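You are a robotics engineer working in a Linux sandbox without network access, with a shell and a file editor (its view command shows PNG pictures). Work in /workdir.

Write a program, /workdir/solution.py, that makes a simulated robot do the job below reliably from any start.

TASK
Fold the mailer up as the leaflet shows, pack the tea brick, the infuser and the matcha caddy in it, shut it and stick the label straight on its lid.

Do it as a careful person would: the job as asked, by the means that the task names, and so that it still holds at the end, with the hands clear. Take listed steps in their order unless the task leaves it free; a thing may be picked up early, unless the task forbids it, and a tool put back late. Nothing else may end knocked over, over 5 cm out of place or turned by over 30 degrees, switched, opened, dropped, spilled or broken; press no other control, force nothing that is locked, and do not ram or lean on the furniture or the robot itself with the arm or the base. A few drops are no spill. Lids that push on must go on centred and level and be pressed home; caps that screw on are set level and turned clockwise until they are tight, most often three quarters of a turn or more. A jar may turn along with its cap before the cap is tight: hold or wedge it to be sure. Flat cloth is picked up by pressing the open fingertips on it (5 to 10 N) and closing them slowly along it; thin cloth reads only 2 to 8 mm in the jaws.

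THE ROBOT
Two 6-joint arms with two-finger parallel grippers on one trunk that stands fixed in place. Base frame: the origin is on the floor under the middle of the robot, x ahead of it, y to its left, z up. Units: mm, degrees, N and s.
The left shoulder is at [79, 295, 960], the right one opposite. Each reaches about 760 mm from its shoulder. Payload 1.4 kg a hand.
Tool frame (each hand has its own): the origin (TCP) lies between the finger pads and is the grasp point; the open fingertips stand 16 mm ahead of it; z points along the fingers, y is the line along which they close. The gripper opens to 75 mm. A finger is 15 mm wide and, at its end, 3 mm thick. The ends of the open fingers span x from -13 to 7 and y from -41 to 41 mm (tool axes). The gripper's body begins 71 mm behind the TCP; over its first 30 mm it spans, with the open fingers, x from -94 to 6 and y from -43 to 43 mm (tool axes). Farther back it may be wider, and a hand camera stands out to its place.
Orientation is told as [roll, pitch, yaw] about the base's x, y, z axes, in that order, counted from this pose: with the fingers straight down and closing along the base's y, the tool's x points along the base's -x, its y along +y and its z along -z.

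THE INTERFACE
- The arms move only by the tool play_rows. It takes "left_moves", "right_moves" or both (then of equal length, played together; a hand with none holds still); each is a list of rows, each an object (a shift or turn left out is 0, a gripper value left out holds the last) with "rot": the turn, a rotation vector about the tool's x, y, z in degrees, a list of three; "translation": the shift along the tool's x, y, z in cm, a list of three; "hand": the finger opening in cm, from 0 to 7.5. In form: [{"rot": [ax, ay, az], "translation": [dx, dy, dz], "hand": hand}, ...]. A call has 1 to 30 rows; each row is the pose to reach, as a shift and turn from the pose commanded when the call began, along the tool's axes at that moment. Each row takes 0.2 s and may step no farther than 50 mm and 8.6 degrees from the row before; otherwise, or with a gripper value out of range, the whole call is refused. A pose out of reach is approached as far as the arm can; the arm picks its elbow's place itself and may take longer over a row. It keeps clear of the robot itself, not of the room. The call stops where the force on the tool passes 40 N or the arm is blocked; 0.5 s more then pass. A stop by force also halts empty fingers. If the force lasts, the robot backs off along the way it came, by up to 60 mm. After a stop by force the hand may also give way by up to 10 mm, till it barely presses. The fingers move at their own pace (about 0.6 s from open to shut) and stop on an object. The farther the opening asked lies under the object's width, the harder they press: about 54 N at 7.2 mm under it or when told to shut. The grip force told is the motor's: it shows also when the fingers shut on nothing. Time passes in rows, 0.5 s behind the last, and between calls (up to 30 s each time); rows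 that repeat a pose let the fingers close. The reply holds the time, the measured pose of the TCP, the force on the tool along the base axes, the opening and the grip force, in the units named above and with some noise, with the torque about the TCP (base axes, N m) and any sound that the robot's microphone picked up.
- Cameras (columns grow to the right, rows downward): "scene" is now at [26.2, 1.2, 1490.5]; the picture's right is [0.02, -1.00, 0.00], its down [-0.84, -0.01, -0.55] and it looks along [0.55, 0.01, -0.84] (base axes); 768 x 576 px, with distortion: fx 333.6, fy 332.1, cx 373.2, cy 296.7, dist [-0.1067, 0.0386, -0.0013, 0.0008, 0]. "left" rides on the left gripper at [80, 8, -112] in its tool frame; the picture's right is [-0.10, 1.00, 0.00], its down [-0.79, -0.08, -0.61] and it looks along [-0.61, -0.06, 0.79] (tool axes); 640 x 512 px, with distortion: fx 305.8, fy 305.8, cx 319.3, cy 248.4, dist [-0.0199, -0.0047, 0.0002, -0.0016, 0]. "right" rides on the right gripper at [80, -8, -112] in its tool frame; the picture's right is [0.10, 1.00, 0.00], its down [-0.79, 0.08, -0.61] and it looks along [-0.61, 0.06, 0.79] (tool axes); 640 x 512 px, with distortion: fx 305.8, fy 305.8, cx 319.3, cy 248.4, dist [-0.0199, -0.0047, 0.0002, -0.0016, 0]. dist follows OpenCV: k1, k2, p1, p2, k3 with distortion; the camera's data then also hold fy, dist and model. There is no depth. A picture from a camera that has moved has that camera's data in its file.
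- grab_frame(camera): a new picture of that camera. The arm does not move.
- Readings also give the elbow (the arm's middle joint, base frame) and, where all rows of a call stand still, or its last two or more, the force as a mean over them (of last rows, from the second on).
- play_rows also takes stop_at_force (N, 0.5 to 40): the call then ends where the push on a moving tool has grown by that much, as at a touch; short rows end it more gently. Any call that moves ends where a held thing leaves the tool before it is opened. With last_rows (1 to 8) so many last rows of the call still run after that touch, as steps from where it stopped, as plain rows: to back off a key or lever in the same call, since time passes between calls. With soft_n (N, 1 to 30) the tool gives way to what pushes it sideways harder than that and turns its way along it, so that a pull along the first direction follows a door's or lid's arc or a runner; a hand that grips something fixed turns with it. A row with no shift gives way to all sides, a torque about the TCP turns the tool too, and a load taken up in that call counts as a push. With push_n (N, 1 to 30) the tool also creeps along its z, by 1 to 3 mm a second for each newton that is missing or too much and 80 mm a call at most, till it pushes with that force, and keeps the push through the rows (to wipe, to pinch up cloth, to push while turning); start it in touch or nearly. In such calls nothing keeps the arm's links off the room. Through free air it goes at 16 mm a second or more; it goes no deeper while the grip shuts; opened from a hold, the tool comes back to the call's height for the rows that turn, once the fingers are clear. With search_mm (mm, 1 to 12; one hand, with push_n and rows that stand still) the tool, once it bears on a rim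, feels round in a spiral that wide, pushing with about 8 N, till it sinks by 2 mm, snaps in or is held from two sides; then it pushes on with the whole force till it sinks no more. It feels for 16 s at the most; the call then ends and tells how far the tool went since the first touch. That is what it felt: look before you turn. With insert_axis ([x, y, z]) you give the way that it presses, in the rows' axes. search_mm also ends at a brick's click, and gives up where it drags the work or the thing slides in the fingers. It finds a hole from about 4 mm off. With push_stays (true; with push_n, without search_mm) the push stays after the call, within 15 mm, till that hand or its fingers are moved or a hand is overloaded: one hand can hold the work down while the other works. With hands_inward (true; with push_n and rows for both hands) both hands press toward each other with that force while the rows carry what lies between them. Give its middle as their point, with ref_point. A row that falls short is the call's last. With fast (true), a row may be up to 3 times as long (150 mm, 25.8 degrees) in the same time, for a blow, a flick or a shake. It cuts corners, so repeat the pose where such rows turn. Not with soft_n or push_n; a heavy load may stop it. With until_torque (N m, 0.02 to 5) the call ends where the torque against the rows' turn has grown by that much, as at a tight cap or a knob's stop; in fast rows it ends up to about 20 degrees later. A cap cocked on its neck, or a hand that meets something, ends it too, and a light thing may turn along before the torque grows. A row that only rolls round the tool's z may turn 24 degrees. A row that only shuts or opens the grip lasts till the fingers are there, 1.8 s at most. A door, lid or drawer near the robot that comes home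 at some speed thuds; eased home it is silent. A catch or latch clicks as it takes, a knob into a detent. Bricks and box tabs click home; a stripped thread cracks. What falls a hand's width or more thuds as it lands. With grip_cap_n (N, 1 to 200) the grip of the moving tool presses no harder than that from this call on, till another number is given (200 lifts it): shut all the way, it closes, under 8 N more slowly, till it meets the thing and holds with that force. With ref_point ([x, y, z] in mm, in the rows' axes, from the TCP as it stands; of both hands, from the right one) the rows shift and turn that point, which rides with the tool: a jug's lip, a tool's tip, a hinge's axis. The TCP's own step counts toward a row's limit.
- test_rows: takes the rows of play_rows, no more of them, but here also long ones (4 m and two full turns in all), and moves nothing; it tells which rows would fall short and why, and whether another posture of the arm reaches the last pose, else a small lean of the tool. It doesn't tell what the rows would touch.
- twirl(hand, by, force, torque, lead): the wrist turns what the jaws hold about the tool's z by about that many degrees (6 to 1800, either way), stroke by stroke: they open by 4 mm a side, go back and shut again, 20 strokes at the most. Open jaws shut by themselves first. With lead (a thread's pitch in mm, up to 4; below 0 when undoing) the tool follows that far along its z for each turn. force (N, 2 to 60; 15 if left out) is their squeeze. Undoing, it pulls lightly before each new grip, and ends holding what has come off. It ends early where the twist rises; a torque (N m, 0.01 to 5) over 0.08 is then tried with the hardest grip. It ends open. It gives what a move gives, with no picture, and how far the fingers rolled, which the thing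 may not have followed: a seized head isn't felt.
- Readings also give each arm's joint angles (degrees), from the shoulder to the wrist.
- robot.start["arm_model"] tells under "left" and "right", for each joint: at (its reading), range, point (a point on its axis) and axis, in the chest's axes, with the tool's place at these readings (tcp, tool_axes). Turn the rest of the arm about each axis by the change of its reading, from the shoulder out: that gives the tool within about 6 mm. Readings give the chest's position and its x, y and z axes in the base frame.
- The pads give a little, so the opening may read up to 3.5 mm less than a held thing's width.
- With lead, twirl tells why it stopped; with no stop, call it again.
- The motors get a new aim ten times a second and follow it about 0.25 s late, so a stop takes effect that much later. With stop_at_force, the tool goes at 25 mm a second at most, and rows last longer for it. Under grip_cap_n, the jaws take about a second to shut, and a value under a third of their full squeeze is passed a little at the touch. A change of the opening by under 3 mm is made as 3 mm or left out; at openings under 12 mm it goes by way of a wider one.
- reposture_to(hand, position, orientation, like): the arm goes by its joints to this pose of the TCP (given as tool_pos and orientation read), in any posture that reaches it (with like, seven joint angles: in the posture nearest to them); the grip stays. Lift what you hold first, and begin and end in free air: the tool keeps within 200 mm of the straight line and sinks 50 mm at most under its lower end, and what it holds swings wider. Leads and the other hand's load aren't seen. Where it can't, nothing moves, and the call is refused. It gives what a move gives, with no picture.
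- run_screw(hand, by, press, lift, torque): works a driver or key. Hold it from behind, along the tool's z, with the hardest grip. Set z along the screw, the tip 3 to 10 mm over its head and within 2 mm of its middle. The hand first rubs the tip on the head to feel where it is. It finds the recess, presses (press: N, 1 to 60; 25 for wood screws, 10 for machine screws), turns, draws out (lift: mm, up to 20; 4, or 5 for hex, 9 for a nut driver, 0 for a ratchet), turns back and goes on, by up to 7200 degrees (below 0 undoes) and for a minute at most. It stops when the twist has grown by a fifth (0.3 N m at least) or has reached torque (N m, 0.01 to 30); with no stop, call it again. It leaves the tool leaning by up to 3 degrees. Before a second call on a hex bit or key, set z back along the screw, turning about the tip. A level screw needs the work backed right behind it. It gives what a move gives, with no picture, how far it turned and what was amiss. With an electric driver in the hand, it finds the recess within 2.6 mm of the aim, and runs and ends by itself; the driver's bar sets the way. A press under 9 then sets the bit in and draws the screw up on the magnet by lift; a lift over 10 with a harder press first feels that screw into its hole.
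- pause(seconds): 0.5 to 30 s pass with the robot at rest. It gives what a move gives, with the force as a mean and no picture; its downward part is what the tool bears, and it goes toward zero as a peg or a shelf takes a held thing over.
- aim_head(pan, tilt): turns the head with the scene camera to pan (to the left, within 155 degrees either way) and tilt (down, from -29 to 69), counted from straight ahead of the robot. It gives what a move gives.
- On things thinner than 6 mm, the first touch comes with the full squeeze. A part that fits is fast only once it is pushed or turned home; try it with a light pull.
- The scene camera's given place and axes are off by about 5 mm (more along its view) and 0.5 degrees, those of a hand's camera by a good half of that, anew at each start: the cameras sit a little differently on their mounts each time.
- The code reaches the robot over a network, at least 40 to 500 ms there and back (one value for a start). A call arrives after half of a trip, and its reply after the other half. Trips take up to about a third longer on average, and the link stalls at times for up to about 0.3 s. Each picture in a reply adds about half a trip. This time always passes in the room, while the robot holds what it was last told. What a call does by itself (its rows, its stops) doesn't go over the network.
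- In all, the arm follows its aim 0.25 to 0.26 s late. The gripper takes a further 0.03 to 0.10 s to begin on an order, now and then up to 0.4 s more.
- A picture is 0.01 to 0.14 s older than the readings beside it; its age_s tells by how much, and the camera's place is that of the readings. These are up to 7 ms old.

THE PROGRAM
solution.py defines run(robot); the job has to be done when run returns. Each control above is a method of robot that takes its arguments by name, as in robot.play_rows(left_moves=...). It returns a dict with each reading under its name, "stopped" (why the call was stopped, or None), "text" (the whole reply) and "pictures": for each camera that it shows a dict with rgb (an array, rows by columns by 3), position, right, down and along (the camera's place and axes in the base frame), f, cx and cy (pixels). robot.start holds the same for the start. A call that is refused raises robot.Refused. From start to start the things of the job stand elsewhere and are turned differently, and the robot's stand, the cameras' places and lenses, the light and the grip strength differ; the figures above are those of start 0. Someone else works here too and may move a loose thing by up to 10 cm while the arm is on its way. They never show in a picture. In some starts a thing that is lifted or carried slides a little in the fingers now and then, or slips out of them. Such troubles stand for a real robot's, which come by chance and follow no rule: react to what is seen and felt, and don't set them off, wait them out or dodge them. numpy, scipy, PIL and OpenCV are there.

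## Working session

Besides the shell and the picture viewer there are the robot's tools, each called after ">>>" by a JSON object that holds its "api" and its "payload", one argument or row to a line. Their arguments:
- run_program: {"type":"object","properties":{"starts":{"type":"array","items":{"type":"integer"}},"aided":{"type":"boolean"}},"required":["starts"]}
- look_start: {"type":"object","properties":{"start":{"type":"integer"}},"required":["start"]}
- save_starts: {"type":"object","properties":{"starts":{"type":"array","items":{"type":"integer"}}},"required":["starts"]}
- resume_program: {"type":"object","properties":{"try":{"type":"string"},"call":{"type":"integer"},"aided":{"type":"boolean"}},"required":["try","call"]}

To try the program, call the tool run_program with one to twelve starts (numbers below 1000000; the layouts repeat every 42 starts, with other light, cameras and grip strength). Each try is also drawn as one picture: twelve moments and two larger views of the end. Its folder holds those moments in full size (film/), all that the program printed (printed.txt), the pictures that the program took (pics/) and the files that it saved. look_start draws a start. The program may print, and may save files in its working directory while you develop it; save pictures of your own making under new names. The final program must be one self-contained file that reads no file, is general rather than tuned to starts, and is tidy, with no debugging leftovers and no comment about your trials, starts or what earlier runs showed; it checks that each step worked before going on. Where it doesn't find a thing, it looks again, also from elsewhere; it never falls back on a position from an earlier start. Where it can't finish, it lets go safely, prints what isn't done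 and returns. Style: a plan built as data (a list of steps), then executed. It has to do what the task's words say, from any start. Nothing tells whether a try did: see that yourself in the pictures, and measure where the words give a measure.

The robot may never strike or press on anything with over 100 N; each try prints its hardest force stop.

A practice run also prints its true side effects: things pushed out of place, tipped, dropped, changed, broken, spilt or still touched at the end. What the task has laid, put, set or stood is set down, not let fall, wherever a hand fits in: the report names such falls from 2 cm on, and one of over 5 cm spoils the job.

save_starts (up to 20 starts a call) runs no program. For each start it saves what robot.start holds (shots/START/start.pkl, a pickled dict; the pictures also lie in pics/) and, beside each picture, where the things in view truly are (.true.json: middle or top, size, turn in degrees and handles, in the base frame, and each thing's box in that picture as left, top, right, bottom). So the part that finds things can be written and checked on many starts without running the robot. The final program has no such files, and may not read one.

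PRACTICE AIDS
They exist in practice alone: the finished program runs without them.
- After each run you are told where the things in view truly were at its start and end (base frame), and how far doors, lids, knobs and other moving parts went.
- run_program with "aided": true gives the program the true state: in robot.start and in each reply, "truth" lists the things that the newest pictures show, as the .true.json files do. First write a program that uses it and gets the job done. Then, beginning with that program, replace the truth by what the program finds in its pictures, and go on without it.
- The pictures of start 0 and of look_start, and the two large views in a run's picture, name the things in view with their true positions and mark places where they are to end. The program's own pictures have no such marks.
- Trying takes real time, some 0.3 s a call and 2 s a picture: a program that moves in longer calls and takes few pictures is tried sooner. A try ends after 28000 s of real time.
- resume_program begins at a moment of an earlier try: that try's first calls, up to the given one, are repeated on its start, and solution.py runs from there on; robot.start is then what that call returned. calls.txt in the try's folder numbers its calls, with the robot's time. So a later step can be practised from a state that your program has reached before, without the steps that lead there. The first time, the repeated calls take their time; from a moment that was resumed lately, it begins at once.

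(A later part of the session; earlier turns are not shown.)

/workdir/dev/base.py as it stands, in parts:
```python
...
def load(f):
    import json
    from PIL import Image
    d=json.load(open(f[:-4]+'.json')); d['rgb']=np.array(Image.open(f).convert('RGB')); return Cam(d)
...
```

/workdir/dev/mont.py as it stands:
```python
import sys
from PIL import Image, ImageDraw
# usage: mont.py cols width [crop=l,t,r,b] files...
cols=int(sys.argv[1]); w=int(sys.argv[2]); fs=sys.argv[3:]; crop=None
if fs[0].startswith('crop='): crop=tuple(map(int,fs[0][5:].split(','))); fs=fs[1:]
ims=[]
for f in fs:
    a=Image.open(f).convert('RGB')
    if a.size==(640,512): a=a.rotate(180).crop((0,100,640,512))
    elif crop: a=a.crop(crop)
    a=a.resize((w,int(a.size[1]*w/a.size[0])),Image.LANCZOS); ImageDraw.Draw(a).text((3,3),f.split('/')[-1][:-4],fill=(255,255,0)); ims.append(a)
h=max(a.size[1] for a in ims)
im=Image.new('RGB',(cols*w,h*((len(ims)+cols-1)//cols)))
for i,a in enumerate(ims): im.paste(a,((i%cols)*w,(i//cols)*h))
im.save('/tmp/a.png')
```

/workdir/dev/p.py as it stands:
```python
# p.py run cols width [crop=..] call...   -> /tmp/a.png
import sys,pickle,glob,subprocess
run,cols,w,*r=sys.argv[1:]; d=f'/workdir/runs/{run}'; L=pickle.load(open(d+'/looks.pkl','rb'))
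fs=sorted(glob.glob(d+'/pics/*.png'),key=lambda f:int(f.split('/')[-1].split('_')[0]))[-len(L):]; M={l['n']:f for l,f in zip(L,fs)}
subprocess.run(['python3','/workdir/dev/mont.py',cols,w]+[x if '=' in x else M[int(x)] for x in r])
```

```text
truly, at the start (base frame, mm): mailer middle [332.0, 151.0, 741.0], turned -96.0 degrees; tea brick middle [434.0, 441.0, 755.0], turned -90.0 degrees; mailer inside top [336.0, 151.0, 743.0], turned -96.0 degrees; infuser middle [517.0, 439.0, 757.0], turned -94.0 degrees; matcha caddy middle [355.0, 456.0, 757.0], turned -94.0 degrees; label middle [355.0, -217.0, 815.0], turned -95.0 degrees; mailer right front ear middle [239.0, 46.0, 741.0], turned to -0.0 degrees (shut 90.0, open 0.0); mailer right outer wall middle [319.0, 31.0, 741.0], turned to -0.0 degrees (shut 90.0, open 0.0); mailer right wall top middle [316.0, 0.0, 741.0], turned to 0.0 degrees (shut 90.0, open 0.0); mailer right inner wall middle [313.0, -30.0, 741.0], turned to 0.0 degrees (shut 90.0, open 0.0); mailer front wall middle [249.0, 160.0, 741.0], turned to 0.0 degrees (shut 90.0, open 0.0); mailer right back ear middle [401.0, 29.0, 741.0], turned to 0.0 degrees (shut 90.0, open 0.0); mailer left inner wall middle [350.0, 332.0, 741.0], turned to 0.0 degrees (shut 90.0, open 0.0); mailer left wall top middle [347.0, 302.0, 741.0], turned to 0.0 degrees (shut 90.0, open 0.0); mailer left outer wall middle [344.0, 271.0, 741.0], turned to -0.0 degrees (shut 90.0, open 0.0); mailer left front ear middle [262.0, 273.0, 741.0], turned to -0.0 degrees (shut 90.0, open 0.0)
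truly, at the end (base frame, mm): mailer middle [416.0, 59.0, 741.0], turned -105.0 degrees; tea brick middle [410.0, 10.0, 752.0], turned 165.0 degrees; mailer inside top [420.0, 58.0, 743.0], turned -105.0 degrees; infuser middle [405.0, 59.0, 754.0], turned 148.0 degrees; matcha caddy middle [443.0, 96.0, 754.0], turned 72.0 degrees; label middle [355.0, -217.0, 815.0], turned -95.0 degrees; label feeder middle [395.0, -220.0, 777.0], turned -95.0 degrees; mailer right lid wing middle [409.0, -22.0, 837.0], turned to 94.3 degrees (shut 90.0, open 0.0); mailer left lid wing middle [450.0, 134.0, 837.0], turned to 94.6 degrees (shut 90.0, open 0.0); mailer left wall top middle [439.0, 147.0, 797.0], turned to 80.5 degrees (shut 90.0, open 0.0); mailer right wall top middle [394.0, -28.0, 797.0], turned to 80.5 degrees (shut 90.0, open 0.0); mailer left front ear middle [409.0, 154.0, 768.0], turned to 89.5 degrees (shut 90.0, open 0.0); mailer left outer wall middle [440.0, 150.0, 769.0], turned to 89.6 degrees (shut 90.0, open 0.0); mailer left inner wall middle [438.0, 143.0, 771.0], turned to 98.7 degrees (shut 90.0, open 0.0); mailer right outer wall middle [393.0, -31.0, 769.0], turned to 89.6 degrees (shut 90.0, open 0.0); mailer right inner wall middle [395.0, -24.0, 771.0], turned to 98.6 degrees (shut 90.0, open 0.0)
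truly, parts that move: mailer right front ear turns from 90 (shut) to 0 (open) degrees: -0 at the start, -5.5 to 153.6 on the way, 89.5 at the end; mailer right outer wall turns from 90 (shut) to 0 (open) degrees: -0 at the start, -0.1 to 90.3 on the way, 89.6 at the end; mailer right wall top turns from 90 (shut) to 0 (open) degrees: 0 at the start, 0 to 98.5 on the way, 80.5 at the end; mailer right inner wall turns from 90 (shut) to 0 (open) degrees: 0 at the start, 0 to 111.3 on the way, 98.6 at the end; mailer front wall turns from 90 (shut) to 0 (open) degrees: 0 at the start, 0 to 137.9 on the way, 89.9 at the end; mailer right back ear turns from 90 (shut) to 0 (open) degrees: 0 at the start, -72.9 to 156.5 on the way, 89.5 at the end; mailer left inner wall turns from 90 (shut) to 0 (open) degrees: 0 at the start, 0 to 106.6 on the way, 98.7 at the end; mailer left wall top turns from 90 (shut) to 0 (open) degrees: 0 at the start, 0 to 98.2 on the way, 80.5 at the end

start 7: the program ran to its end; ended at 884 s after 557 calls; force stops 1, the hardest at 40 N; side effects: none; picture: runs/103_start7/film.png
truly, at the start (base frame, mm): mailer middle [458.0, 55.0, 741.0], turned -111.0 degrees; tea brick middle [517.0, 420.0, 755.0], turned -91.0 degrees; mailer inside top [462.0, 53.0, 743.0], turned -111.0 degrees; infuser middle [600.0, 416.0, 757.0], turned -95.0 degrees; matcha caddy middle [439.0, 436.0, 757.0], turned -95.0 degrees; label middle [519.0, -245.0, 815.0], turned -115.0 degrees; mailer right front ear middle [341.0, -22.0, 741.0], turned to -0.0 degrees (shut 90.0, open 0.0); mailer right wall top middle [403.0, -87.0, 741.0], turned to 0.0 degrees (shut 90.0, open 0.0); mailer right inner wall middle [392.0, -115.0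, 741.0], turned to 0.0 degrees (shut 90.0, open 0.0); mailer left front ear middle [423.0, 191.0, 741.0], turned to -0.0 degrees (shut 90.0, open 0.0); mailer right outer wall middle [414.0, -58.0, 741.0], turned to -0.0 degrees (shut 90.0, open 0.0); mailer front wall middle [381.0, 85.0, 741.0], turned to 0.0 degrees (shut 90.0, open 0.0); order tray middle [523.0, 423.0, 744.0], turned -95.0 degrees; mailer left inner wall middle [523.0, 225.0, 741.0], turned to 0.0 degrees (shut 90.0, open 0.0); mailer left wall top middle [512.0, 197.0, 741.0], turned to 0.0 degrees (shut 90.0, open 0.0); mailer right back ear middle [493.0, -81.0, 741.0], turned to 0.0 degrees (shut 90.0, open 0.0)
truly, at the end (base frame, mm): mailer middle [419.0, 36.0, 741.0], turned -102.0 degrees; tea brick middle [407.0, -12.0, 752.0], turned 165.0 degrees; mailer inside top [423.0, 35.0, 743.0], turned -102.0 degrees; infuser middle [410.0, 36.0, 754.0], turned 151.0 degrees; matcha caddy middle [447.0, 73.0, 754.0], turned -168.0 degrees; label middle [519.0, -245.0, 815.0], turned -115.0 degrees; mailer left lid wing middle [452.0, 111.0, 839.0], turned to 94.7 degrees (shut 90.0, open 0.0); mailer left wall top middle [438.0, 124.0, 797.0], turned to 80.5 degrees (shut 90.0, open 0.0); mailer right lid wing middle [418.0, -46.0, 839.0], turned to 93.3 degrees (shut 90.0, open 0.0); mailer left front ear middle [408.0, 131.0, 768.0], turned to 89.5 degrees (shut 90.0, open 0.0); mailer left outer wall middle [439.0, 127.0, 769.0], turned to 89.6 degrees (shut 90.0, open 0.0); mailer right wall top middle [400.0, -52.0, 797.0], turned to 81.2 degrees (shut 90.0, open 0.0); mailer left inner wall middle [438.0, 120.0, 771.0], turned to 98.6 degrees (shut 90.0, open 0.0); mailer right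 outer wall middle [400.0, -55.0, 769.0], turned to 89.5 degrees (shut 90.0, open 0.0); mailer right back ear middle [431.0, -59.0, 768.0], turned to 89.5 degrees (shut 90.0, open 0.0); mailer right inner wall middle [401.0, -48.0, 771.0], turned to 98.0 degrees (shut 90.0, open 0.0)
truly, parts that move: mailer right front ear turns from 90 (shut) to 0 (open) degrees: -0 at the start, -5.7 to 153.9 on the way, 89.5 at the end; mailer right wall top turns from 90 (shut) to 0 (open) degrees: 0 at the start, 0 to 98.4 on the way, 81.2 at the end; mailer right inner wall turns from 90 (shut) to 0 (open) degrees: 0 at the start, 0 to 109.8 on the way, 98 at the end; mailer left front ear turns from 90 (shut) to 0 (open) degrees: -0 at the start, -5.7 to 153.7 on the way, 89.5 at the end; mailer right outer wall turns from 90 (shut) to 0 (open) degrees: -0 at the start, -0.1 to 90.2 on the way, 89.5 at the end; mailer front wall turns from 90 (shut) to 0 (open) degrees: 0 at the start, 0 to 138.3 on the way, 89.8 at the end; mailer left inner wall turns from 90 (shut) to 0 (open) degrees: 0 at the start, 0 to 111.2 on the way, 98.6 at the end; mailer left wall top turns from 90 (shut) to 0 (open) degrees: 0 at the start, 0 to 98.2 on the way, 80.5 at the end

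start 8: the program ran to its end; ended at 745 s after 398 calls; force stops 0; side effects: none; picture: runs/103_start8/film.png
truly, at the start (base frame, mm): mailer middle [405.0, 65.0, 741.0], turned -75.0 degrees; tea brick middle [510.0, 440.0, 755.0], turned 99.0 degrees; mailer inside top [409.0, 66.0, 743.0], turned -75.0 degrees; infuser middle [427.0, 429.0, 757.0], turned 95.0 degrees; matcha caddy middle [590.0, 438.0, 757.0], turned 95.0 degrees; label middle [457.0, -222.0, 815.0], turned -74.0 degrees; mailer left inner wall middle [357.0, 241.0, 741.0], turned to 0.0 degrees (shut 90.0, open 0.0); order tray middle [505.0, 436.0, 744.0], turned 95.0 degrees; mailer left wall top middle [365.0, 212.0, 741.0], turned to 0.0 degrees (shut 90.0, open 0.0); mailer left outer wall middle [373.0, 182.0, 741.0], turned to -0.0 degrees (shut 90.0, open 0.0); label feeder middle [496.0, -211.0, 777.0], turned -74.0 degrees; mailer left back ear middle [454.0, 197.0, 741.0], turned to 0.0 degrees (shut 90.0, open 0.0); mailer left front ear middle [296.0, 154.0, 741.0], turned to -0.0 degrees (shut 90.0, open 0.0); mailer left lid wing middle [538.0, 207.0, 741.0], turned to 0.0 degrees (shut 90.0, open 0.0); mailer right inner wall middle [453.0, -110.0, 741.0], turned to 0.0 degrees (shut 90.0, open 0.0); mailer right front ear middle [357.0, -66.0, 741.0], turned to -0.0 degrees (shut 90.0, open 0.0)
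truly, at the end (base frame, mm): mailer middle [389.0, 62.0, 741.0], turned -90.0 degrees; label middle [388.0, 41.0, 796.0], turned -90.0 degrees; mailer left wall top middle [388.0, 152.0, 797.0], turned to 80.2 degrees (shut 90.0, open 0.0); mailer right wall top middle [390.0, -29.0, 797.0], turned to 80.6 degrees (shut 90.0, open 0.0); mailer left outer wall middle [388.0, 155.0, 769.0], turned to 89.6 degrees (shut 90.0, open 0.0); label feeder middle [496.0, -211.0, 777.0], turned -74.0 degrees; mailer left inner wall middle [388.0, 148.0, 771.0], turned to 98.9 degrees (shut 90.0, open 0.0); mailer right outer wall middle [390.0, -32.0, 769.0], turned to 89.6 degrees (shut 90.0, open 0.0); mailer right inner wall middle [390.0, -25.0, 771.0], turned to 98.5 degrees (shut 90.0, open 0.0); mailer lid middle [390.0, 62.0, 794.0], turned to 91.4 degrees (shut 90.0, open 0.0); mailer back wall middle [444.0, 62.0, 769.0], turned to 91.1 degrees (shut 90.0, open 0.0); mailer front wall middle [333.0, 61.0, 769.0], turned to 89.3 degrees (shut 90.0, open 0.0); order tray middle [505.0, 436.0, 744.0], turned 95.0 degrees
truly, parts that move: mailer left inner wall turns from 90 (shut) to 0 (open) degrees: 0 at the start, 0 to 113.7 on the way, 98.9 at the end; mailer left wall top turns from 90 (shut) to 0 (open) degrees: 0 at the start, 0 to 98.2 on the way, 80.2 at the end; mailer left outer wall turns from 90 (shut) to 0 (open) degrees: -0 at the start, -0 to 90.1 on the way, 89.6 at the end; mailer left back ear turns from 90 (shut) to 0 (open) degrees: 0 at the start, -73.7 to 158.9 on the way, 89.5 at the end; mailer left front ear turns from 90 (shut) to 0 (open) degrees: -0 at the start, -7.6 to 154.2 on the way, 89.5 at the end; mailer left lid wing turns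 from 90 (shut) to 0 (open) degrees: 0 at the start, 0 to 162.9 on the way, 95.3 at the end; mailer right inner wall turns from 90 (shut) to 0 (open) degrees: 0 at the start, 0 to 110.8 on the way, 98.5 at the end; mailer right front ear turns from 90 (shut) to 0 (open) degrees: -0 at the start, -7.6 to 154.6 on the way, 89.5 at the end

start 11: the program ran to its end; ended at 733 s after 365 calls; force stops 0; side effects: none; picture: runs/103_start11/film.png
truly, at the start (base frame, mm): mailer middle [457.0, 84.0, 741.0], turned -101.0 degrees; tea brick middle [494.0, 425.0, 755.0], turned 72.0 degrees; mailer inside top [461.0, 83.0, 743.0], turned -101.0 degrees; infuser middle [415.0, 452.0, 757.0], turned 68.0 degrees; matcha caddy middle [565.0, 387.0, 757.0], turned 68.0 degrees; label middle [473.0, -270.0, 815.0], turned -89.0 degrees; mailer right front ear middle [356.0, -13.0, 741.0], turned to -0.0 degrees (shut 90.0, open 0.0); mailer front wall middle [376.0, 99.0, 741.0], turned to 0.0 degrees (shut 90.0, open 0.0); mailer right wall top middle [429.0, -65.0, 741.0], turned to 0.0 degrees (shut 90.0, open 0.0); mailer right outer wall middle [435.0, -35.0, 741.0], turned to -0.0 degrees (shut 90.0, open 0.0); mailer right inner wall middle [423.0, -95.0, 741.0], turned to 0.0 degrees (shut 90.0, open 0.0); mailer right back ear middle [516.0, -44.0, 741.0], turned to 0.0 degrees (shut 90.0, open 0.0); mailer left front ear middle [399.0, 211.0, 741.0], turned to -0.0 degrees (shut 90.0, open 0.0); mailer back wall middle [539.0, 68.0, 741.0], turned to -0.0 degrees (shut 90.0, open 0.0); mailer left outer wall middle [480.0, 203.0, 741.0], turned to -0.0 degrees (shut 90.0, open 0.0); order tray middle [488.0, 423.0, 744.0], turned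 68.0 degrees
truly, at the end (base frame, mm): mailer middle [396.0, 34.0, 741.0], turned -90.0 degrees; label middle [396.0, 16.0, 796.0], turned -90.0 degrees; mailer left wall top middle [397.0, 125.0, 797.0], turned to 81.6 degrees (shut 90.0, open 0.0); mailer right wall top middle [396.0, -56.0, 797.0], turned to 82.2 degrees (shut 90.0, open 0.0); mailer left outer wall middle [397.0, 128.0, 769.0], turned to 89.5 degrees (shut 90.0, open 0.0); mailer left inner wall middle [397.0, 121.0, 770.0], turned to 97.6 degrees (shut 90.0, open 0.0); mailer right outer wall middle [395.0, -59.0, 769.0], turned to 89.5 degrees (shut 90.0, open 0.0); mailer right inner wall middle [396.0, -52.0, 770.0], turned to 97.0 degrees (shut 90.0, open 0.0); label feeder middle [513.0, -269.0, 777.0], turned -89.0 degrees; mailer lid middle [397.0, 34.0, 794.0], turned to 91.4 degrees (shut 90.0, open 0.0); mailer back wall middle [451.0, 34.0, 769.0], turned to 91.0 degrees (shut 90.0, open 0.0); mailer front wall middle [340.0, 35.0, 769.0], turned to 89.4 degrees (shut 90.0, open 0.0); order tray middle [488.0, 423.0, 744.0], turned 68.0 degrees
truly, parts that move: mailer right front ear turns from 90 (shut) to 0 (open) degrees: -0 at the start, -11.3 to 153.6 on the way, 89.5 at the end; mailer front wall turns from 90 (shut) to 0 (open) degrees: 0 at the start, 0 to 140.3 on the way, 89.4 at the end; mailer right wall top turns from 90 (shut) to 0 (open) degrees: 0 at the start, 0 to 98.5 on the way, 82.2 at the end; mailer right outer wall turns from 90 (shut) to 0 (open) degrees: -0 at the start, -0.1 to 90 on the way, 89.5 at the end; mailer right inner wall turns from 90 (shut) to 0 (open) degrees: 0 at the start, 0 to 101.5 on the way, 97 at the end; mailer right back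 ear turns from 90 (shut) to 0 (open) degrees: 0 at the start, -70.8 to 154.8 on the way, 89.5 at the end; mailer left front ear turns from 90 (shut) to 0 (open) degrees: -0 at the start, -11.3 to 154.4 on the way, 89.5 at the end; mailer back wall turns from 90 (shut) to 0 (open) degrees: -0 at the start, -0.7 to 160.1 on the way, 91 at the end

start 13: the program ran to its end; ended at 750 s after 440 calls; force stops 0; side effects: none; picture: runs/103_start13/film.png
truly, at the start (base frame, mm): mailer middle [327.0, 62.0, 741.0], turned -103.0 degrees; tea brick middle [436.0, 382.0, 755.0], turned -100.0 degrees; mailer inside top [331.0, 61.0, 743.0], turned -103.0 degrees; infuser middle [518.0, 365.0, 757.0], turned -104.0 degrees; matcha caddy middle [361.0, 410.0, 757.0], turned -104.0 degrees; label middle [423.0, -315.0, 815.0], turned -72.0 degrees; mailer right outer wall middle [300.0, -56.0, 741.0], turned to -0.0 degrees (shut 90.0, open 0.0); mailer right front ear middle [222.0, -31.0, 741.0], turned to -0.0 degrees (shut 90.0, open 0.0); mailer right wall top middle [293.0, -86.0, 741.0], turned to 0.0 degrees (shut 90.0, open 0.0); mailer right inner wall middle [286.0, -116.0, 741.0], turned to 0.0 degrees (shut 90.0, open 0.0); mailer front wall middle [246.0, 80.0, 741.0], turned to 0.0 degrees (shut 90.0, open 0.0); mailer right back ear middle [381.0, -68.0, 741.0], turned to 0.0 degrees (shut 90.0, open 0.0); mailer back wall middle [408.0, 43.0, 741.0], turned to -0.0 degrees (shut 90.0, open 0.0); mailer right lid wing middle [465.0, -75.0, 741.0], turned to 0.0 degrees (shut 90.0, open 0.0); mailer left front ear middle [273.0, 192.0, 741.0], turned to -0.0 degrees (shut 90.0, open 0.0); mailer left outer wall middle [354.0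, 180.0, 741.0], turned to -0.0 degrees (shut 90.0, open 0.0)
truly, at the end (base frame, mm): mailer middle [394.0, 32.0, 741.0], turned -99.0 degrees; tea brick middle [382.0, -15.0, 752.0], turned 171.0 degrees; mailer inside top [398.0, 31.0, 743.0], turned -99.0 degrees; infuser middle [379.0, 32.0, 754.0], turned 151.0 degrees; matcha caddy middle [417.0, 77.0, 754.0], turned 76.0 degrees; label middle [423.0, -315.0, 815.0], turned -72.0 degrees; mailer right lid wing middle [395.0, -50.0, 837.0], turned to 94.7 degrees (shut 90.0, open 0.0); mailer left lid wing middle [420.0, 109.0, 837.0], turned to 95.3 degrees (shut 90.0, open 0.0); mailer left wall top middle [408.0, 121.0, 797.0], turned to 81.3 degrees (shut 90.0, open 0.0); mailer right wall top middle [379.0, -57.0, 797.0], turned to 80.6 degrees (shut 90.0, open 0.0); mailer left front ear middle [377.0, 126.0, 768.0], turned to 89.5 degrees (shut 90.0, open 0.0); mailer left outer wall middle [409.0, 124.0, 769.0], turned to 89.5 degrees (shut 90.0, open 0.0); mailer right outer wall middle [379.0, -61.0, 769.0], turned to 89.6 degrees (shut 90.0, open 0.0); mailer left inner wall middle [408.0, 117.0, 771.0], turned to 97.9 degrees (shut 90.0, open 0.0); mailer right inner wall middle [380.0, -54.0, 771.0], turned to 98.5 degrees (shut 90.0, open 0.0); label feeder middle [461.0, -302.0, 777.0], turned -72.0 degrees
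truly, parts that move: mailer right outer wall turns from 90 (shut) to 0 (open) degrees: -0 at the start, -0.1 to 90.4 on the way, 89.6 at the end; mailer right front ear turns from 90 (shut) to 0 (open) degrees: -0 at the start, -6.5 to 154.1 on the way, 89.5 at the end; mailer right wall top turns from 90 (shut) to 0 (open) degrees: 0 at the start, 0 to 98.3 on the way, 80.6 at the end; mailer right inner wall turns from 90 (shut) to 0 (open) degrees: 0 at the start, 0 to 110.7 on the way, 98.5 at the end; mailer front wall turns from 90 (shut) to 0 (open) degrees: 0 at the start, 0 to 138.8 on the way, 89.7 at the end; mailer right back ear turns from 90 (shut) to 0 (open) degrees: 0 at the start, -73.8 to 157.6 on the way, 89.5 at the end; mailer back wall turns from 90 (shut) to 0 (open) degrees: -0 at the start, -0.9 to 160.9 on the way, 89.5 at the end; mailer right lid wing turns from 90 (shut) to 0 (open) degrees: 0 at the start, 0 to 162.2 on the way, 94.7 at the end

start 16: the program ran to its end; ended at 732 s after 359 calls; force stops 0; side effects: none; picture: runs/103_start16/film.png
truly, at the start (base frame, mm): mailer middle [342.0, 9.0, 741.0], turned -108.0 degrees; tea brick middle [396.0, 303.0, 755.0], turned -76.0 degrees; mailer inside top [346.0, 8.0, 743.0], turned -108.0 degrees; infuser middle [477.0, 321.0, 757.0], turned -80.0 degrees; matcha caddy middle [315.0, 299.0, 757.0], turned -80.0 degrees; label middle [403.0, -376.0, 815.0], turned -63.0 degrees; order tray middle [400.0, 308.0, 744.0], turned -80.0 degrees; mailer left front ear middle [300.0, 143.0, 741.0], turned to -0.0 degrees (shut 90.0, open 0.0); mailer left inner wall middle [399.0, 182.0, 741.0], turned to 0.0 degrees (shut 90.0, open 0.0); mailer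 left wall top middle [390.0, 153.0, 741.0], turned to 0.0 degrees (shut 90.0, open 0.0); mailer right front ear middle [229.0, -74.0, 741.0], turned to -0.0 degrees (shut 90.0, open 0.0); mailer left outer wall middle [380.0, 124.0, 741.0], turned to -0.0 degrees (shut 90.0, open 0.0); mailer right outer wall middle [304.0, -106.0, 741.0], turned to -0.0 degrees (shut 90.0, open 0.0); mailer right wall top middle [294.0, -135.0, 741.0], turned to 0.0 degrees (shut 90.0, open 0.0); mailer front wall middle [264.0, 35.0, 741.0], turned to 0.0 degrees (shut 90.0, open 0.0); mailer right inner wall middle [285.0, -164.0, 741.0], turned to 0.0 degrees (shut 90.0, open 0.0)
truly, at the end (base frame, mm): mailer middle [396.0, 26.0, 741.0], turned -90.0 degrees; label middle [398.0, 1.0, 797.0], turned -92.0 degrees; mailer left wall top middle [396.0, 116.0, 797.0], turned to 80.5 degrees (shut 90.0, open 0.0); mailer right wall top middle [395.0, -64.0, 797.0], turned to 80.3 degrees (shut 90.0, open 0.0); mailer left outer wall middle [396.0, 120.0, 769.0], turned to 89.6 degrees (shut 90.0, open 0.0); order tray middle [400.0, 308.0, 744.0], turned -80.0 degrees; mailer left inner wall middle [396.0, 113.0, 771.0], turned to 98.6 degrees (shut 90.0, open 0.0); mailer right outer wall middle [395.0, -67.0, 769.0], turned to 89.6 degrees (shut 90.0, open 0.0); mailer right inner wall middle [395.0, -60.0, 771.0], turned to 98.8 degrees (shut 90.0, open 0.0); label feeder middle [438.0, -358.0, 777.0], turned -63.0 degrees; mailer lid middle [396.0, 26.0, 794.0], turned to 91.4 degrees (shut 90.0, open 0.0); mailer back wall middle [451.0, 26.0, 769.0], turned to 91.0 degrees (shut 90.0, open 0.0); mailer front wall middle [340.0, 26.0, 769.0], turned to 89.4 degrees (shut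 90.0, open 0.0); mailer leaflet middle [789.0, 9.0, 873.0], turned -96.0 degrees
truly, parts that move: mailer left front ear turns from 90 (shut) to 0 (open) degrees: -0 at the start, -9.2 to 154.5 on the way, 89.5 at the end; mailer left inner wall turns from 90 (shut) to 0 (open) degrees: 0 at the start, 0 to 112.9 on the way, 98.6 at the end; mailer left wall top turns from 90 (shut) to 0 (open) degrees: 0 at the start, 0 to 98.2 on the way, 80.5 at the end; mailer right front ear turns from 90 (shut) to 0 (open) degrees: -0 at the start, -9.2 to 153.2 on the way, 89.5 at the end; mailer left outer wall turns from 90 (shut) to 0 (open) degrees: -0 at the start, -0 to 90.1 on the way, 89.6 at the end; mailer right outer wall turns from 90 (shut) to 0 (open) degrees: -0 at the start, -0.1 to 90.3 on the way, 89.6 at the end; mailer right wall top turns from 90 (shut) to 0 (open) degrees: 0 at the start, 0 to 98.3 on the way, 80.3 at the end; mailer front wall turns from 90 (shut) to 0 (open) degrees: 0 at the start, 0 to 139.3 on the way, 89.4 at the end

start 17: the program ran to its end; ended at 805 s after 451 calls; force stops 0; side effects: none; picture: runs/103_start17/film.png
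truly, at the start (base frame, mm): mailer middle [326.0, -70.0, 741.0], turned -83.0 degrees; tea brick middle [425.0, 303.0, 755.0], turned -94.0 degrees; mailer inside top [330.0, -70.0, 743.0], turned -83.0 degrees; infuser middle [508.0, 295.0, 757.0], turned -98.0 degrees; matcha caddy middle [347.0, 324.0, 757.0], turned -98.0 degrees; label middle [407.0, -410.0, 815.0], turned -82.0 degrees; mailer right outer wall middle [340.0, -190.0, 741.0], turned to -0.0 degrees (shut 90.0, open 0.0); mailer front wall middle [244.0, -80.0, 741.0], turned to 0.0 degrees (shut 90.0, open 0.0); mailer right front ear middle [258.0, -193.0, 741.0], turned to -0.0 degrees (shut 90.0, open 0.0); mailer right wall top middle [344.0, -221.0, 741.0], turned to 0.0 degrees (shut 90.0, open 0.0); mailer back wall middle [409.0, -60.0, 741.0], turned to -0.0 degrees (shut 90.0, open 0.0); mailer right back ear middle [420.0, -174.0, 741.0], turned to 0.0 degrees (shut 90.0, open 0.0); mailer right inner wall middle [347.0, -251.0, 741.0], turned to 0.0 degrees (shut 90.0, open 0.0); mailer left outer wall middle [312.0, 50.0, 741.0], turned to -0.0 degrees (shut 90.0, open 0.0); mailer left front ear middle [231.0, 34.0, 741.0], turned to -0.0 degrees (shut 90.0, open 0.0); mailer left inner wall middle [305.0, 111.0, 741.0], turned to 0.0 degrees (shut 90.0, open 0.0)
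truly, at the end (base frame, mm): mailer middle [418.0, 46.0, 741.0], turned -107.0 degrees; tea brick middle [405.0, -5.0, 752.0], turned 160.0 degrees; mailer inside top [422.0, 44.0, 743.0], turned -107.0 degrees; infuser middle [407.0, 44.0, 754.0], turned 159.0 degrees; matcha caddy middle [446.0, 81.0, 754.0], turned 83.0 degrees; label middle [407.0, -410.0, 815.0], turned -82.0 degrees; mailer right lid wing middle [405.0, -34.0, 835.0], turned to 95.4 degrees (shut 90.0, open 0.0); mailer left lid wing middle [453.0, 119.0, 835.0], turned to 95.4 degrees (shut 90.0, open 0.0); order tray middle [431.0, 306.0, 744.0], turned -98.0 degrees; mailer left wall top middle [445.0, 132.0, 797.0], turned to 80.9 degrees (shut 90.0, open 0.0); mailer right wall top middle [391.0, -40.0, 797.0], turned to 80.3 degrees (shut 90.0, open 0.0); mailer left outer wall middle [446.0, 135.0, 769.0], turned to 89.6 degrees (shut 90.0, open 0.0); mailer right outer wall middle [390.0, -44.0, 769.0], turned to 89.6 degrees (shut 90.0, open 0.0); mailer left inner wall middle [444.0, 128.0, 771.0], turned to 98.3 degrees (shut 90.0, open 0.0); mailer right inner wall middle [392.0, -37.0, 771.0], turned to 98.9 degrees (shut 90.0, open 0.0); mailer tuck flap middle [399.0, 51.0, 884.0], turned to 77.4 degrees (shut 90.0, open 0.0)
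truly, parts that move: mailer right outer wall turns from 90 (shut) to 0 (open) degrees: -0 at the start, -0.1 to 90.2 on the way, 89.6 at the end; mailer front wall turns from 90 (shut) to 0 (open) degrees: 0 at the start, 0 to 133 on the way, 90.5 at the end; mailer right front ear turns from 90 (shut) to 0 (open) degrees: -0 at the start, -1.3 to 154.1 on the way, 89.5 at the end; mailer right wall top turns from 90 (shut) to 0 (open) degrees: 0 at the start, 0 to 98.3 on the way, 80.3 at the end; mailer back wall turns from 90 (shut) to 0 (open) degrees: -0 at the start, -0.7 to 161 on the way, 90.1 at the end; mailer right back ear turns from 90 (shut) to 0 (open) degrees: 0 at the start, -73.8 to 156.5 on the way, 89.5 at the end; mailer right inner wall turns from 90 (shut) to 0 (open) degrees: 0 at the start, 0 to 114.1 on the way, 98.9 at the end; mailer left outer wall turns from 90 (shut) to 0 (open) degrees: -0 at the start, -0 to 90.1 on the way, 89.6 at the end

start 18: the program ran to its end; ended at 154 s after 107 calls; force stops 0; side effects: none; picture: runs/103_start18/film.png
truly, at the start (base frame, mm): mailer middle [313.0, 32.0, 741.0], turned -82.0 degrees; tea brick middle [408.0, 429.0, 755.0], turned 157.0 degrees; mailer inside top [317.0, 32.0, 743.0], turned -82.0 degrees; infuser middle [374.0, 353.0, 757.0], turned 153.0 degrees; matcha caddy middle [452.0, 496.0, 757.0], turned 153.0 degrees; label middle [359.0, -304.0, 815.0], turned -88.0 degrees; mailer front wall middle [231.0, 20.0, 741.0], turned to 0.0 degrees (shut 90.0, open 0.0); mailer right front ear middle [247.0, -93.0, 741.0], turned to -0.0 degrees (shut 90.0, open 0.0); mailer right outer wall middle [329.0, -88.0, 741.0], turned to -0.0 degrees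 (shut 90.0, open 0.0); mailer right wall top middle [333.0, -119.0, 741.0], turned to 0.0 degrees (shut 90.0, open 0.0); mailer back wall middle [395.0, 43.0, 741.0], turned to -0.0 degrees (shut 90.0, open 0.0); mailer right inner wall middle [338.0, -149.0, 741.0], turned to 0.0 degrees (shut 90.0, open 0.0); mailer right back ear middle [409.0, -70.0, 741.0], turned to 0.0 degrees (shut 90.0, open 0.0); mailer left front ear middle [216.0, 134.0, 741.0], turned to -0.0 degrees (shut 90.0, open 0.0); mailer left outer wall middle [296.0, 151.0, 741.0], turned to -0.0 degrees (shut 90.0, open 0.0); mailer left back ear middle [378.0, 156.0, 741.0], turned to 0.0 degrees (shut 90.0, open 0.0)
truly, at the end (base frame, mm): mailer middle [321.0, 6.0, 742.0], turned -71.0 degrees; tea brick middle [408.0, 429.0, 755.0], turned 157.0 degrees; mailer inside top [324.0, 7.0, 743.0], turned -71.0 degrees; infuser middle [374.0, 353.0, 757.0], turned 153.0 degrees; matcha caddy middle [452.0, 496.0, 757.0], turned 153.0 degrees; label middle [359.0, -304.0, 815.0], turned -88.0 degrees; label feeder middle [399.0, -303.0, 777.0], turned -88.0 degrees; mailer right inner wall middle [379.0, -167.0, 742.0], turned to -0.0 degrees (shut 90.0, open 0.0); mailer left lid wing middle [445.0, 155.0, 742.0], turned to 0.0 degrees (shut 90.0, open 0.0); mailer right wall top middle [369.0, -138.0, 742.0], turned to -0.0 degrees (shut 90.0, open 0.0); mailer left back ear middle [361.0, 140.0, 742.0], turned to 0.0 degrees (shut 90.0, open 0.0); mailer right outer wall middle [359.0, -109.0, 742.0], turned to 0.0 degrees (shut 90.0, open 0.0); mailer right back ear middle [435.0, -77.0, 742.0], turned to 0.0 degrees (shut 90.0, open 0.0); mailer right front ear middle [280.0, -129.0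, 742.0], turned to 0.0 degrees (shut 90.0, open 0.0); mailer left inner wall middle [262.0, 178.0, 742.0], turned to -0.0 degrees (shut 90.0, open 0.0); mailer left wall top middle [272.0, 149.0, 742.0], turned to -0.0 degrees (shut 90.0, open 0.0)
truly, parts that move: mailer front wall turns from 90 (shut) to 0 (open) degrees: 0 at the start, 0 to 0 on the way, 0 at the end; mailer right front ear turns from 90 (shut) to 0 (open) degrees: -0 at the start, -0 to -0 on the way, 0 at the end; mailer right outer wall turns from 90 (shut) to 0 (open) degrees: -0 at the start, -0 to -0 on the way, 0 at the end; mailer right wall top turns from 90 (shut) to 0 (open) degrees: 0 at the start, 0 to 0 on the way, -0 at the end; mailer back wall turns from 90 (shut) to 0 (open) degrees: -0 at the start, -0 to -0 on the way, -0 at the end; mailer right inner wall turns from 90 (shut) to 0 (open) degrees: 0 at the start, 0 to 0 on the way, -0 at the end; mailer right back ear turns from 90 (shut) to 0 (open) degrees: 0 at the start, 0 to 0 on the way, 0 at the end; mailer left front ear turns from 90 (shut) to 0 (open) degrees: -0 at the start, -0 to -0 on the way, 0 at the end

start 19: the program ran to its end; ended at 724 s after 441 calls; force stops 0; side effects: none; picture: runs/103_start19/film.png
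truly, at the start (base frame, mm): mailer middle [311.0, -13.0, 741.0], turned -94.0 degrees; tea brick middle [368.0, 274.0, 755.0], turned -89.0 degrees; mailer inside top [315.0, -13.0, 743.0], turned -94.0 degrees; infuser middle [451.0, 273.0, 757.0], turned -93.0 degrees; matcha caddy middle [289.0, 287.0, 757.0], turned -93.0 degrees; label middle [376.0, -376.0, 815.0], turned -117.0 degrees; mailer front wall middle [229.0, -8.0, 741.0], turned to 0.0 degrees (shut 90.0, open 0.0); mailer right front ear middle [222.0, -122.0, 741.0], turned to -0.0 degrees (shut 90.0, open 0.0); mailer right outer wall middle [303.0, -134.0, 741.0], turned to -0.0 degrees (shut 90.0, open 0.0); mailer right wall top middle [301.0, -165.0, 741.0], turned to 0.0 degrees (shut 90.0, open 0.0); mailer back wall middle [394.0, -19.0, 741.0], turned to -0.0 degrees (shut 90.0, open 0.0); mailer right back ear middle [385.0, -133.0, 741.0], turned to 0.0 degrees (shut 90.0, open 0.0); mailer right inner wall middle [299.0, -195.0, 741.0], turned to 0.0 degrees (shut 90.0, open 0.0); mailer left inner wall middle [324.0, 169.0, 741.0], turned to 0.0 degrees (shut 90.0, open 0.0); mailer left wall top middle [321.0, 138.0, 741.0], turned to 0.0 degrees (shut 90.0, open 0.0); mailer left outer wall middle [319.0, 108.0, 741.0], turned to -0.0 degrees (shut 90.0, open 0.0)
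truly, at the end (base frame, mm): mailer middle [418.0, 51.0, 741.0], turned -105.0 degrees; tea brick middle [406.0, 0.0, 752.0], turned -17.0 degrees; mailer inside top [422.0, 50.0, 743.0], turned -105.0 degrees; infuser middle [405.0, 53.0, 754.0], turned 115.0 degrees; matcha caddy middle [445.0, 90.0, 754.0], turned -121.0 degrees; label middle [376.0, -376.0, 815.0], turned -117.0 degrees; mailer left lid wing middle [451.0, 126.0, 836.0], turned to 94.2 degrees (shut 90.0, open 0.0); mailer right lid wing middle [409.0, -30.0, 836.0], turned to 93.8 degrees (shut 90.0, open 0.0); order tray middle [373.0, 277.0, 744.0], turned -93.0 degrees; mailer left wall top middle [442.0, 138.0, 797.0], turned to 80.4 degrees (shut 90.0, open 0.0); mailer left front ear middle [411.0, 146.0, 768.0], turned to 89.5 degrees (shut 90.0, open 0.0); mailer right wall top middle [394.0, -36.0, 797.0], turned to 81.7 degrees (shut 90.0, open 0.0); mailer left outer wall middle [442.0, 141.0, 769.0], turned to 89.6 degrees (shut 90.0, open 0.0); mailer left inner wall middle [441.0, 135.0, 771.0], turned to 98.8 degrees (shut 90.0, open 0.0); mailer right back ear middle [424.0, -44.0, 768.0], turned to 89.5 degrees (shut 90.0, open 0.0); mailer right outer wall middle [394.0, -39.0, 769.0], turned to 89.5 degrees (shut 90.0, open 0.0)
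truly, parts that move: mailer front wall turns from 90 (shut) to 0 (open) degrees: 0 at the start, 0 to 136.8 on the way, 89.5 at the end; mailer right front ear turns from 90 (shut) to 0 (open) degrees: -0 at the start, -3.4 to 154.5 on the way, 89.5 at the end; mailer right outer wall turns from 90 (shut) to 0 (open) degrees: -0 at the start, -0.1 to 90.3 on the way, 89.5 at the end; mailer right wall top turns from 90 (shut) to 0 (open) degrees: 0 at the start, 0 to 98.3 on the way, 81.7 at the end; mailer back wall turns from 90 (shut) to 0 (open) degrees: -0 at the start, -1 to 160.2 on the way, 90 at the end; mailer right back ear turns from 90 (shut) to 0 (open) degrees: 0 at the start, -71 to 157 on the way, 89.5 at the end; mailer right inner wall turns from 90 (shut) to 0 (open) degrees: 0 at the start, 0 to 107.7 on the way, 97.5 at the end; mailer left inner wall turns from 90 (shut) to 0 (open) degrees: 0 at the start, 0 to 111.9 on the way, 98.8 at the end
```

```bash
cd /workdir; dev/s | sed -e 's/\[0\]survey.*\]calibrate //' | cut -c1-420
```

```text
== runs/103_start1
[51]prise_front [62]lift_lid [74]crease_front [96]crease_back [114]fold_side [143]fold_side [172]lean_lid_back [183]pack [199]pack [215]pack [231]fold_wing [250]fold_wing [269]fold_tuck [283]wings_in [292]tuck_in [328]tuck_in [364]tuck_in 
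  ! stopped in row 1 (left hand): the arm was blocked (hand on something outside); the commanded pose is now t

STOP 398 given up

== runs/103_start11
[51]prise_front [62]lift_lid [74]crease_front [100]crease_back [123]fold_side [152]fold_side [181]lean_lid_back [192]pack [208]pack [224]pack [240]fold_wing [259]fold_wing [278]fold_tuck [292]wings_in [301]tuck_in [335]press_lid [342]stick_label [365]END 
== runs/103_start13
[51]prise_front [62]lift_lid [74]crease_front [92]crease_back [110]fold_side [139]fold_side [168]lean_lid_back [179]pack [195]pack [211]pack [227]fold_wing [246]fold_wing [265]fold_tuck [279]wings_in [288]tuck_in [324]tuck_in 
  ! stopped in row 1 (left hand): the arm was blocked (hand on something outside); the commanded pose is now t
[404]tuck_in 
  ! stopped in row 1 (left hand): the arm was blocked (hand on something outside); the commanded pose is now t

STOP 440 given up

== runs/103_start16
[51]prise_front [62]lift_lid [74]crease_front [97]crease_back [115]fold_side [144]fold_side [173]lean_lid_back [184]pack [200]pack [216]pack [232]fold_wing [251]fold_wing [270]fold_tuck [284]wings_in [293]tuck_in [329]press_lid [336]stick_label [359]END 
== runs/103_start17
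[46]prise_front [57]lift_lid [70]crease_front [96]crease_back [119]fold_side [148]fold_side [177]lean_lid_back [188]pack [204]pack [220]pack [236]fold_wing [255]fold_wing [274]fold_tuck [288]wings_in [297]tuck_in 
  ! stopped in row 4 (left hand): the held thing left the tool; the commanded pose is now the measured one
[353]tuck_in [389]tuck_in 
STOP 451 given up

== runs/103_start18
[46]prise_front 
  ! a pose is out of reach
[65]prise_front 
  ! a pose is out of reach
[85]prise_front 
  ! a pose is out of reach

STOP 106 given up

== runs/103_start19
[46]prise_front [57]lift_lid [71]crease_front [91]crease_back [109]fold_side [138]fold_side [167]lean_lid_back [178]pack [194]pack [210]pack [226]fold_wing [245]fold_wing [264]fold_tuck [278]wings_in [287]tuck_in [343]tuck_in [379]tuck_in 
STOP 441 given up

== runs/103_start2
[51]prise_front 
  ! stopped in row 12 (left hand): the held thing left the tool; the commanded pose is now the measured one
[71]lift_lid [83]crease_front [108]crease_back [126]fold_side [155]fold_side [184]lean_lid_back [195]pack [211]pack [227]pack [243]fold_wing [262]fold_wing [281]fold_tuck [295]wings_in [304]tuck_in 
  ! stopped in row 1 (left hand): the arm was blocked (hand on something outside); the commanded pose is now t
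[384]tuck_in 
  ! stopped in row 1 (left hand): the arm was blocked (hand on something outside); the commanded pose is now t
[442]tuck_in 
  ! stopped in row 1 (left hand): the arm was blocked (hand on something outside); the commanded pose is now t

STOP 498 given up

== runs/103_start4
[56]prise_front [67]lift_lid [79]crease_front [100]crease_back [118]fold_side [147]fold_side [176]lean_lid_back [187]pack [203]pack [219]pack [235]fold_wing [254]fold_wing [273]fold_tuck [287]wings_in [296]tuck_in [374]tuck_in [428]tuck_in 
STOP 494 given up

== runs/103_start6
[51]prise_front [62]lift_lid [74]crease_front [98]crease_back [116]fold_side [145]fold_side [174]lean_lid_back [185]pack [201]pack [217]pack [233]fold_wing [252]fold_wing [271]fold_tuck [285]wings_in [294]tuck_in [372]tuck_in [408]tuck_in 
STOP 464 given up

== runs/103_start7
[51]prise_front 
  ! stopped in row 29 (left hand): the force on the tool passed its limit at 40 N (the readings are from after
[70]lift_lid [82]crease_front 
  ! stopped in row 1 (right hand): the arm was blocked (hand on something outside); the commanded pose is now 
[105]crease_front [129]crease_back [147]fold_side [176]fold_side [205]lean_lid_back [216]pack [232]pack 
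  ! the infuser is not in the fingers
[250]pack [270]pack [286]fold_wing [305]fold_wing [324]fold_tuck [338]wings_in [347]tuck_in [425]tuck_in [503]tuck_in 
STOP 557 given up

== runs/103_start8
[46]prise_front [57]lift_lid [69]crease_front 
  ! stopped in row 1 (right hand): the arm was blocked (hand on something outside); the commanded pose is now 
[94]crease_front [118]crease_back [136]fold_side [165]fold_side [194]lean_lid_back [205]pack 
  ! the tea brick is not in the fingers
[223]pack [243]pack [259]pack [275]fold_wing [294]fold_wing [313]fold_tuck [327]wings_in [336]tuck_in [368]press_lid [375]stick_label [398]END 
```

```bash
cd /workdir && cat > dev/tk <<'E'
#!/bin/sh
# tk run n : tuck_in peeks
sed -n '/\] t=.* tuck_in/,$p' /workdir/runs/$1/log.txt | head -$2 | sed -e 's/g[0-9.]* r(\([-0-9]*\),[^ ]*/ r\1/' -e 's/ lw=9[0-9] rw=9[0-9]//' -e 's/^ *//' -e 's/tuck_in l/l/;s/braced l/b/' | cut -c1-110
E
chmod +x dev/tk; dev/tk 103_start1 19; dev/tk 103_start6 16; dev/tk 103_start16 13
```

```text
[292] t=598 tuck_in
294 l(15,200,126)d(-1,1,0)F(2,1,-1) r67 l=43 t=58 box(6,8,0)
296 l(-40,-31,139)d(-3,1,0)F(-1,-1,3) r67 l=44 t=59 box(7,8,0)
298 b(-38,-28,118)d(-7,3,-6)F(-3,0,4) r62 l=49 t=82 box(7,9,-1)
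300 b(-36,-28,118)d(-5,4,-6)F(-4,1,2) r61 l=48 t=84 box(7,9,-1)
302 b(-35,-28,119)d(-4,4,-6)F(-4,-1,2) r61 l=48 t=86 box(7,9,-1)
304 b(-21,-28,107)d(4,4,2)F(-5,1,4) r60 l=50 t=118 box(7,9,-1)
306 b(-21,-28,106)d(4,3,0)F(-5,1,4) r60 l=49 t=119 box(7,9,-1)
308 b(-21,-29,106)d(4,3,0)F(-4,0,3) r60 l=49 t=119 box(7,9,-1)
310 b(-21,-31,98)d(8,0,7)F(-2,1,4) r60 l=53 t=122 box(7,9,-1)
312 b(-23,-32,95)d(7,0,5)F(-2,0,2) r60 l=54 t=121 box(7,9,-1)
314 b(-24,-33,94)d(5,-1,4)F(-1,0,5) r61 l=55 t=121 box(7,9,-1)
316 l(-27,-31,76)d(8,0,7)F(-4,0,5) r61 l=69 t=120 box(7,9,-1)
318 l(-30,-34,75)d(6,-2,6)F(1,-2,3) r61 l=69 t=119 box(7,9,-1)
320 l(-32,-34,74)d(3,-2,5)F(1,-1,2) r61 l=67 t=108 box(7,9,-1)
322 l(-60,-16,102)d(0,1,-2)F(4,-4,-2) r61 l=66 t=103 box(6,10,-1)
324 l(-61,-15,102)d(0,2,-2)F(2,-2,-1) r86 l=66 t=103 box(6,10,-1)
328 sight (95,83,83) (393,26,0) d(-6,-8,0) l=69/66 t=61/103 lw=98/94 rw=95 lo=90 ro=90 
[328] t=631 tuck_in
[294] t=607 tuck_in
296 l(12,197,125)d(1,-1,-1)F(4,0,0) r66 l=43 t=60 box(-7,-2,0)
298 l(-41,-33,132)d(-3,-1,-4)F(-1,-3,3) r66 l=45 t=67 box(-6,-2,1)
300 b(-40,-29,121)d(-8,2,-3)F(-9,4,8) r62 l=48 t=77 box(-7,-1,-1)
302 b(-39,-29,121)d(-8,2,-3)F(-8,1,10) r62 l=48 t=78 box(-7,-1,-1)
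304 b(-39,-29,121)d(-8,3,-3)F(-11,5,9) r61 l=48 t=78 box(-7,-1,-1)
306 b(10,-33,148)d(35,-2,42)F(-7,6,9) r60 l=16 t=122 box(-7,-1,-1)
308 b(12,-34,148)d(37,-3,43)F(-8,6,12) r60 l=16 t=123 box(-7,-1,-1)
310 b(10,-37,148)d(35,-5,42)F(-5,5,12) r61 l=16 t=123 box(-7,-1,-1)
312 b(11,-36,146)d(41,-4,56)F(-8,8,18) r62 l=16 t=126 box(-7,-1,-1)
314 b(9,-35,143)d(39,-4,53)F(-7,7,20) r62 l=16 t=125 box(-7,-1,-1)
316 b(3,-35,139)d(33,-4,48)F(-5,8,23) r63 l=19 t=122 box(-7,-1,-1)
318 l(21,-40,148)d(56,-8,79)F(-6,5,16) r63 l=11 t=135 box(-8,-1,-1)
320 l(2,-37,146)d(29,-6,39)F(-5,2,6) r63 l=22 t=116 box(-8,-1,-1)
322 b(-22,-35,138)d(10,-4,14)F(-2,1,2) r59 l=34 t=97 box(-10,-1,-1)
324 b(-26,-35,135)d(5,-3,10)F(-4,1,4) r59 l=36 t=94 box(-10,-1,-1)
[293] t=637 tuck_in
295 l(13,200,127)d(0,0,1)F(4,-1,0) r65 l=43 t=60 box(3,-3,1)
297 l(-40,-31,135)d(-3,0,-2)F(-1,-1,2) r65 l=44 t=63 box(3,-3,1)
299 b(-37,-29,118)d(-6,3,-7)F(-2,0,2) r62 l=49 t=84 box(3,-2,-1)
301 b(-36,-29,118)d(-5,3,-7)F(-4,-1,2) r61 l=48 t=86 box(3,-2,-1)
303 b(-35,-28,118)d(-4,3,-6)F(-4,1,3) r61 l=48 t=88 box(3,-2,-1)
305 b(-22,-28,107)d(3,3,1)F(-4,2,4) r60 l=50 t=117 box(2,-2,-1)
307 b(-22,-29,105)d(3,3,-1)F(-4,2,3) r60 l=51 t=118 box(2,-2,-1)
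309 b(-22,-29,105)d(3,3,-1)F(-5,2,4) r61 l=51 t=118 box(2,-2,-1)
311 b(-19,-32,99)d(10,0,9)F(-2,3,4) r61 l=51 t=124 box(2,-2,-1)
313 b(-21,-32,97)d(9,-1,7)F(-1,0,3) r61 l=53 t=123 box(2,-2,-1)
315 b(-24,-34,95)d(6,-2,5)F(2,-3,3) r61 l=54 t=122 box(2,-2,-1)
317 l(-26,-31,77)d(9,0,8)F(-2,-1,5) r61 l=68 t=122 box(2,-2,-1)
```

```bash
cd /workdir && for s in 7 8; do grep -B2 "STOPPED right" runs/103_start$s/trace.txt | cut -c1-175 | head -3; done; grep -B3 -A7 "not in the fingers" runs/103_start[78]/log.txt | grep -h "seek\|after" | cut -c1-150 | sed 's/runs.103_//'; head -8 runs/103_start18/log.txt | cut -c1-120; python3 -c "
import pickle; S=pickle.load(open('runs/103_start18/state_46.pkl','rb')); print(S['job']['room'], S['all'].get('mailer leaflet'))
R=pickle.load(open('dev/rooms.pkl','rb')); print([(k,int(r['room']['rear'])) for k,r in R.items()])"; python3 dev/p.py 103_start18 1 700 5
```

```text
89 crease_front>steer>braced l(-36,37,48)d(-5,1,-6)P(5,0,-4)e3F(-5,-1,4)g35 r(26,-34,-4)d(-6,-3,-8)P(-4,0,-21)e10F(1,0,19)g0
   STOPPED left (14,18,-1,3,-2,3) (2,1,-1,-1,4,1)
   STOPPED right (-87,-69,-85,-16,17,-1) (1,8,4,10,-4,1)
78 crease_front>steer>braced l(-50,38,50)d(-5,2,-5)P(5,0,-1)e4F(-7,1,-1)g35 r(27,-33,-3)d(-5,-2,-7)P(-4,0,-21)e10F(6,1,19)g0
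   STOPPED left (30,6,24,0,-7,4) (1,0,-2,-4,5,2)
   STOPPED right (-80,-75,-89,-17,15,-1) (1,8,4,10,-3,1)
start7/log.txt-  234 seek infuser 0.68 d(0,-1,0) at(200,393,17,-5,0)
start7/log.txt-     239 after l(202,392,12)d(0,0,-2)F(0,0,2)g35.0 r(2,-197,124)d(0,0,-2)F(-1,0,0)g75.0 l=-16 box(3,-5,0)
start7/log.txt-  250 seek infuser 0.21 d(-170,-475,0) at(112,413,17,-4,0)
start7/log.txt-  252 seek infuser 0.11 d(92,45,0) at(112,413,17,-4,0)
start7/log.txt-  254 seek infuser 0.68 d(0,-6,0) at(112,413,17,-4,0)
start7/log.txt-  256 seek infuser 0.73 d(1,-2,0) at(112,413,17,-4,0)
start8/log.txt-  207 seek tea brick 0.96 d(-1,1,0) at(116,378,15,9,0)
start8/log.txt-     212 after l(117,381,12)d(3,0,-1)F(0,0,2)g48.6 r(2,-197,125)d(-1,0,-1)F(-4,0,0)g75.0 l=-15 box(-3,-1,0)
start8/log.txt-  223 seek tea brick 0.10 d(-89,-280,68) at(127,350,15,22,0)
start8/log.txt-  225 seek tea brick 0.95 d(-2,1,1) at(127,350,15,22,0)
start8/log.txt-  227 seek tea brick 0.93 d(-2,-1,0) at(127,350,15,22,0)
start8/log.txt-  229 seek tea brick 0.95 d(-1,0,0) at(127,350,15,22,0)
[0] t=0 survey
[5] t=4 bring_in_reach
  10 sight (77) (322,8,19) d(1,2,0)  
[10] t=18 calibrate left
  28 sight (76) (322,8,19) d(1,2,0)  
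[28] t=44 calibrate right
  46 sight (76) (322,8,19) d(1,2,0)  
[46] t=75 prise_front
{'front': np.int64(190), 'rear': np.int64(599), 'left': np.float64(350.7), 'right': np.float64(-236.2030688820272)} {'name': 'mailer leaflet', 'centre': [719.0, 70.0, 873.0], 'size': [420.0, 193.0, 265.0], 'yaw': -94.0, 'tilt': 0, 'foot_top_z': [740.0, 1005.0]}
[(0, 771), (1, 695), (2, 787), (3, 659), (4, 779), (5, 699), (6, 835), (7, 767), (8, 743), (9, 759), (10, 735), (11, 803), (14, 679), (15, 735)]
```

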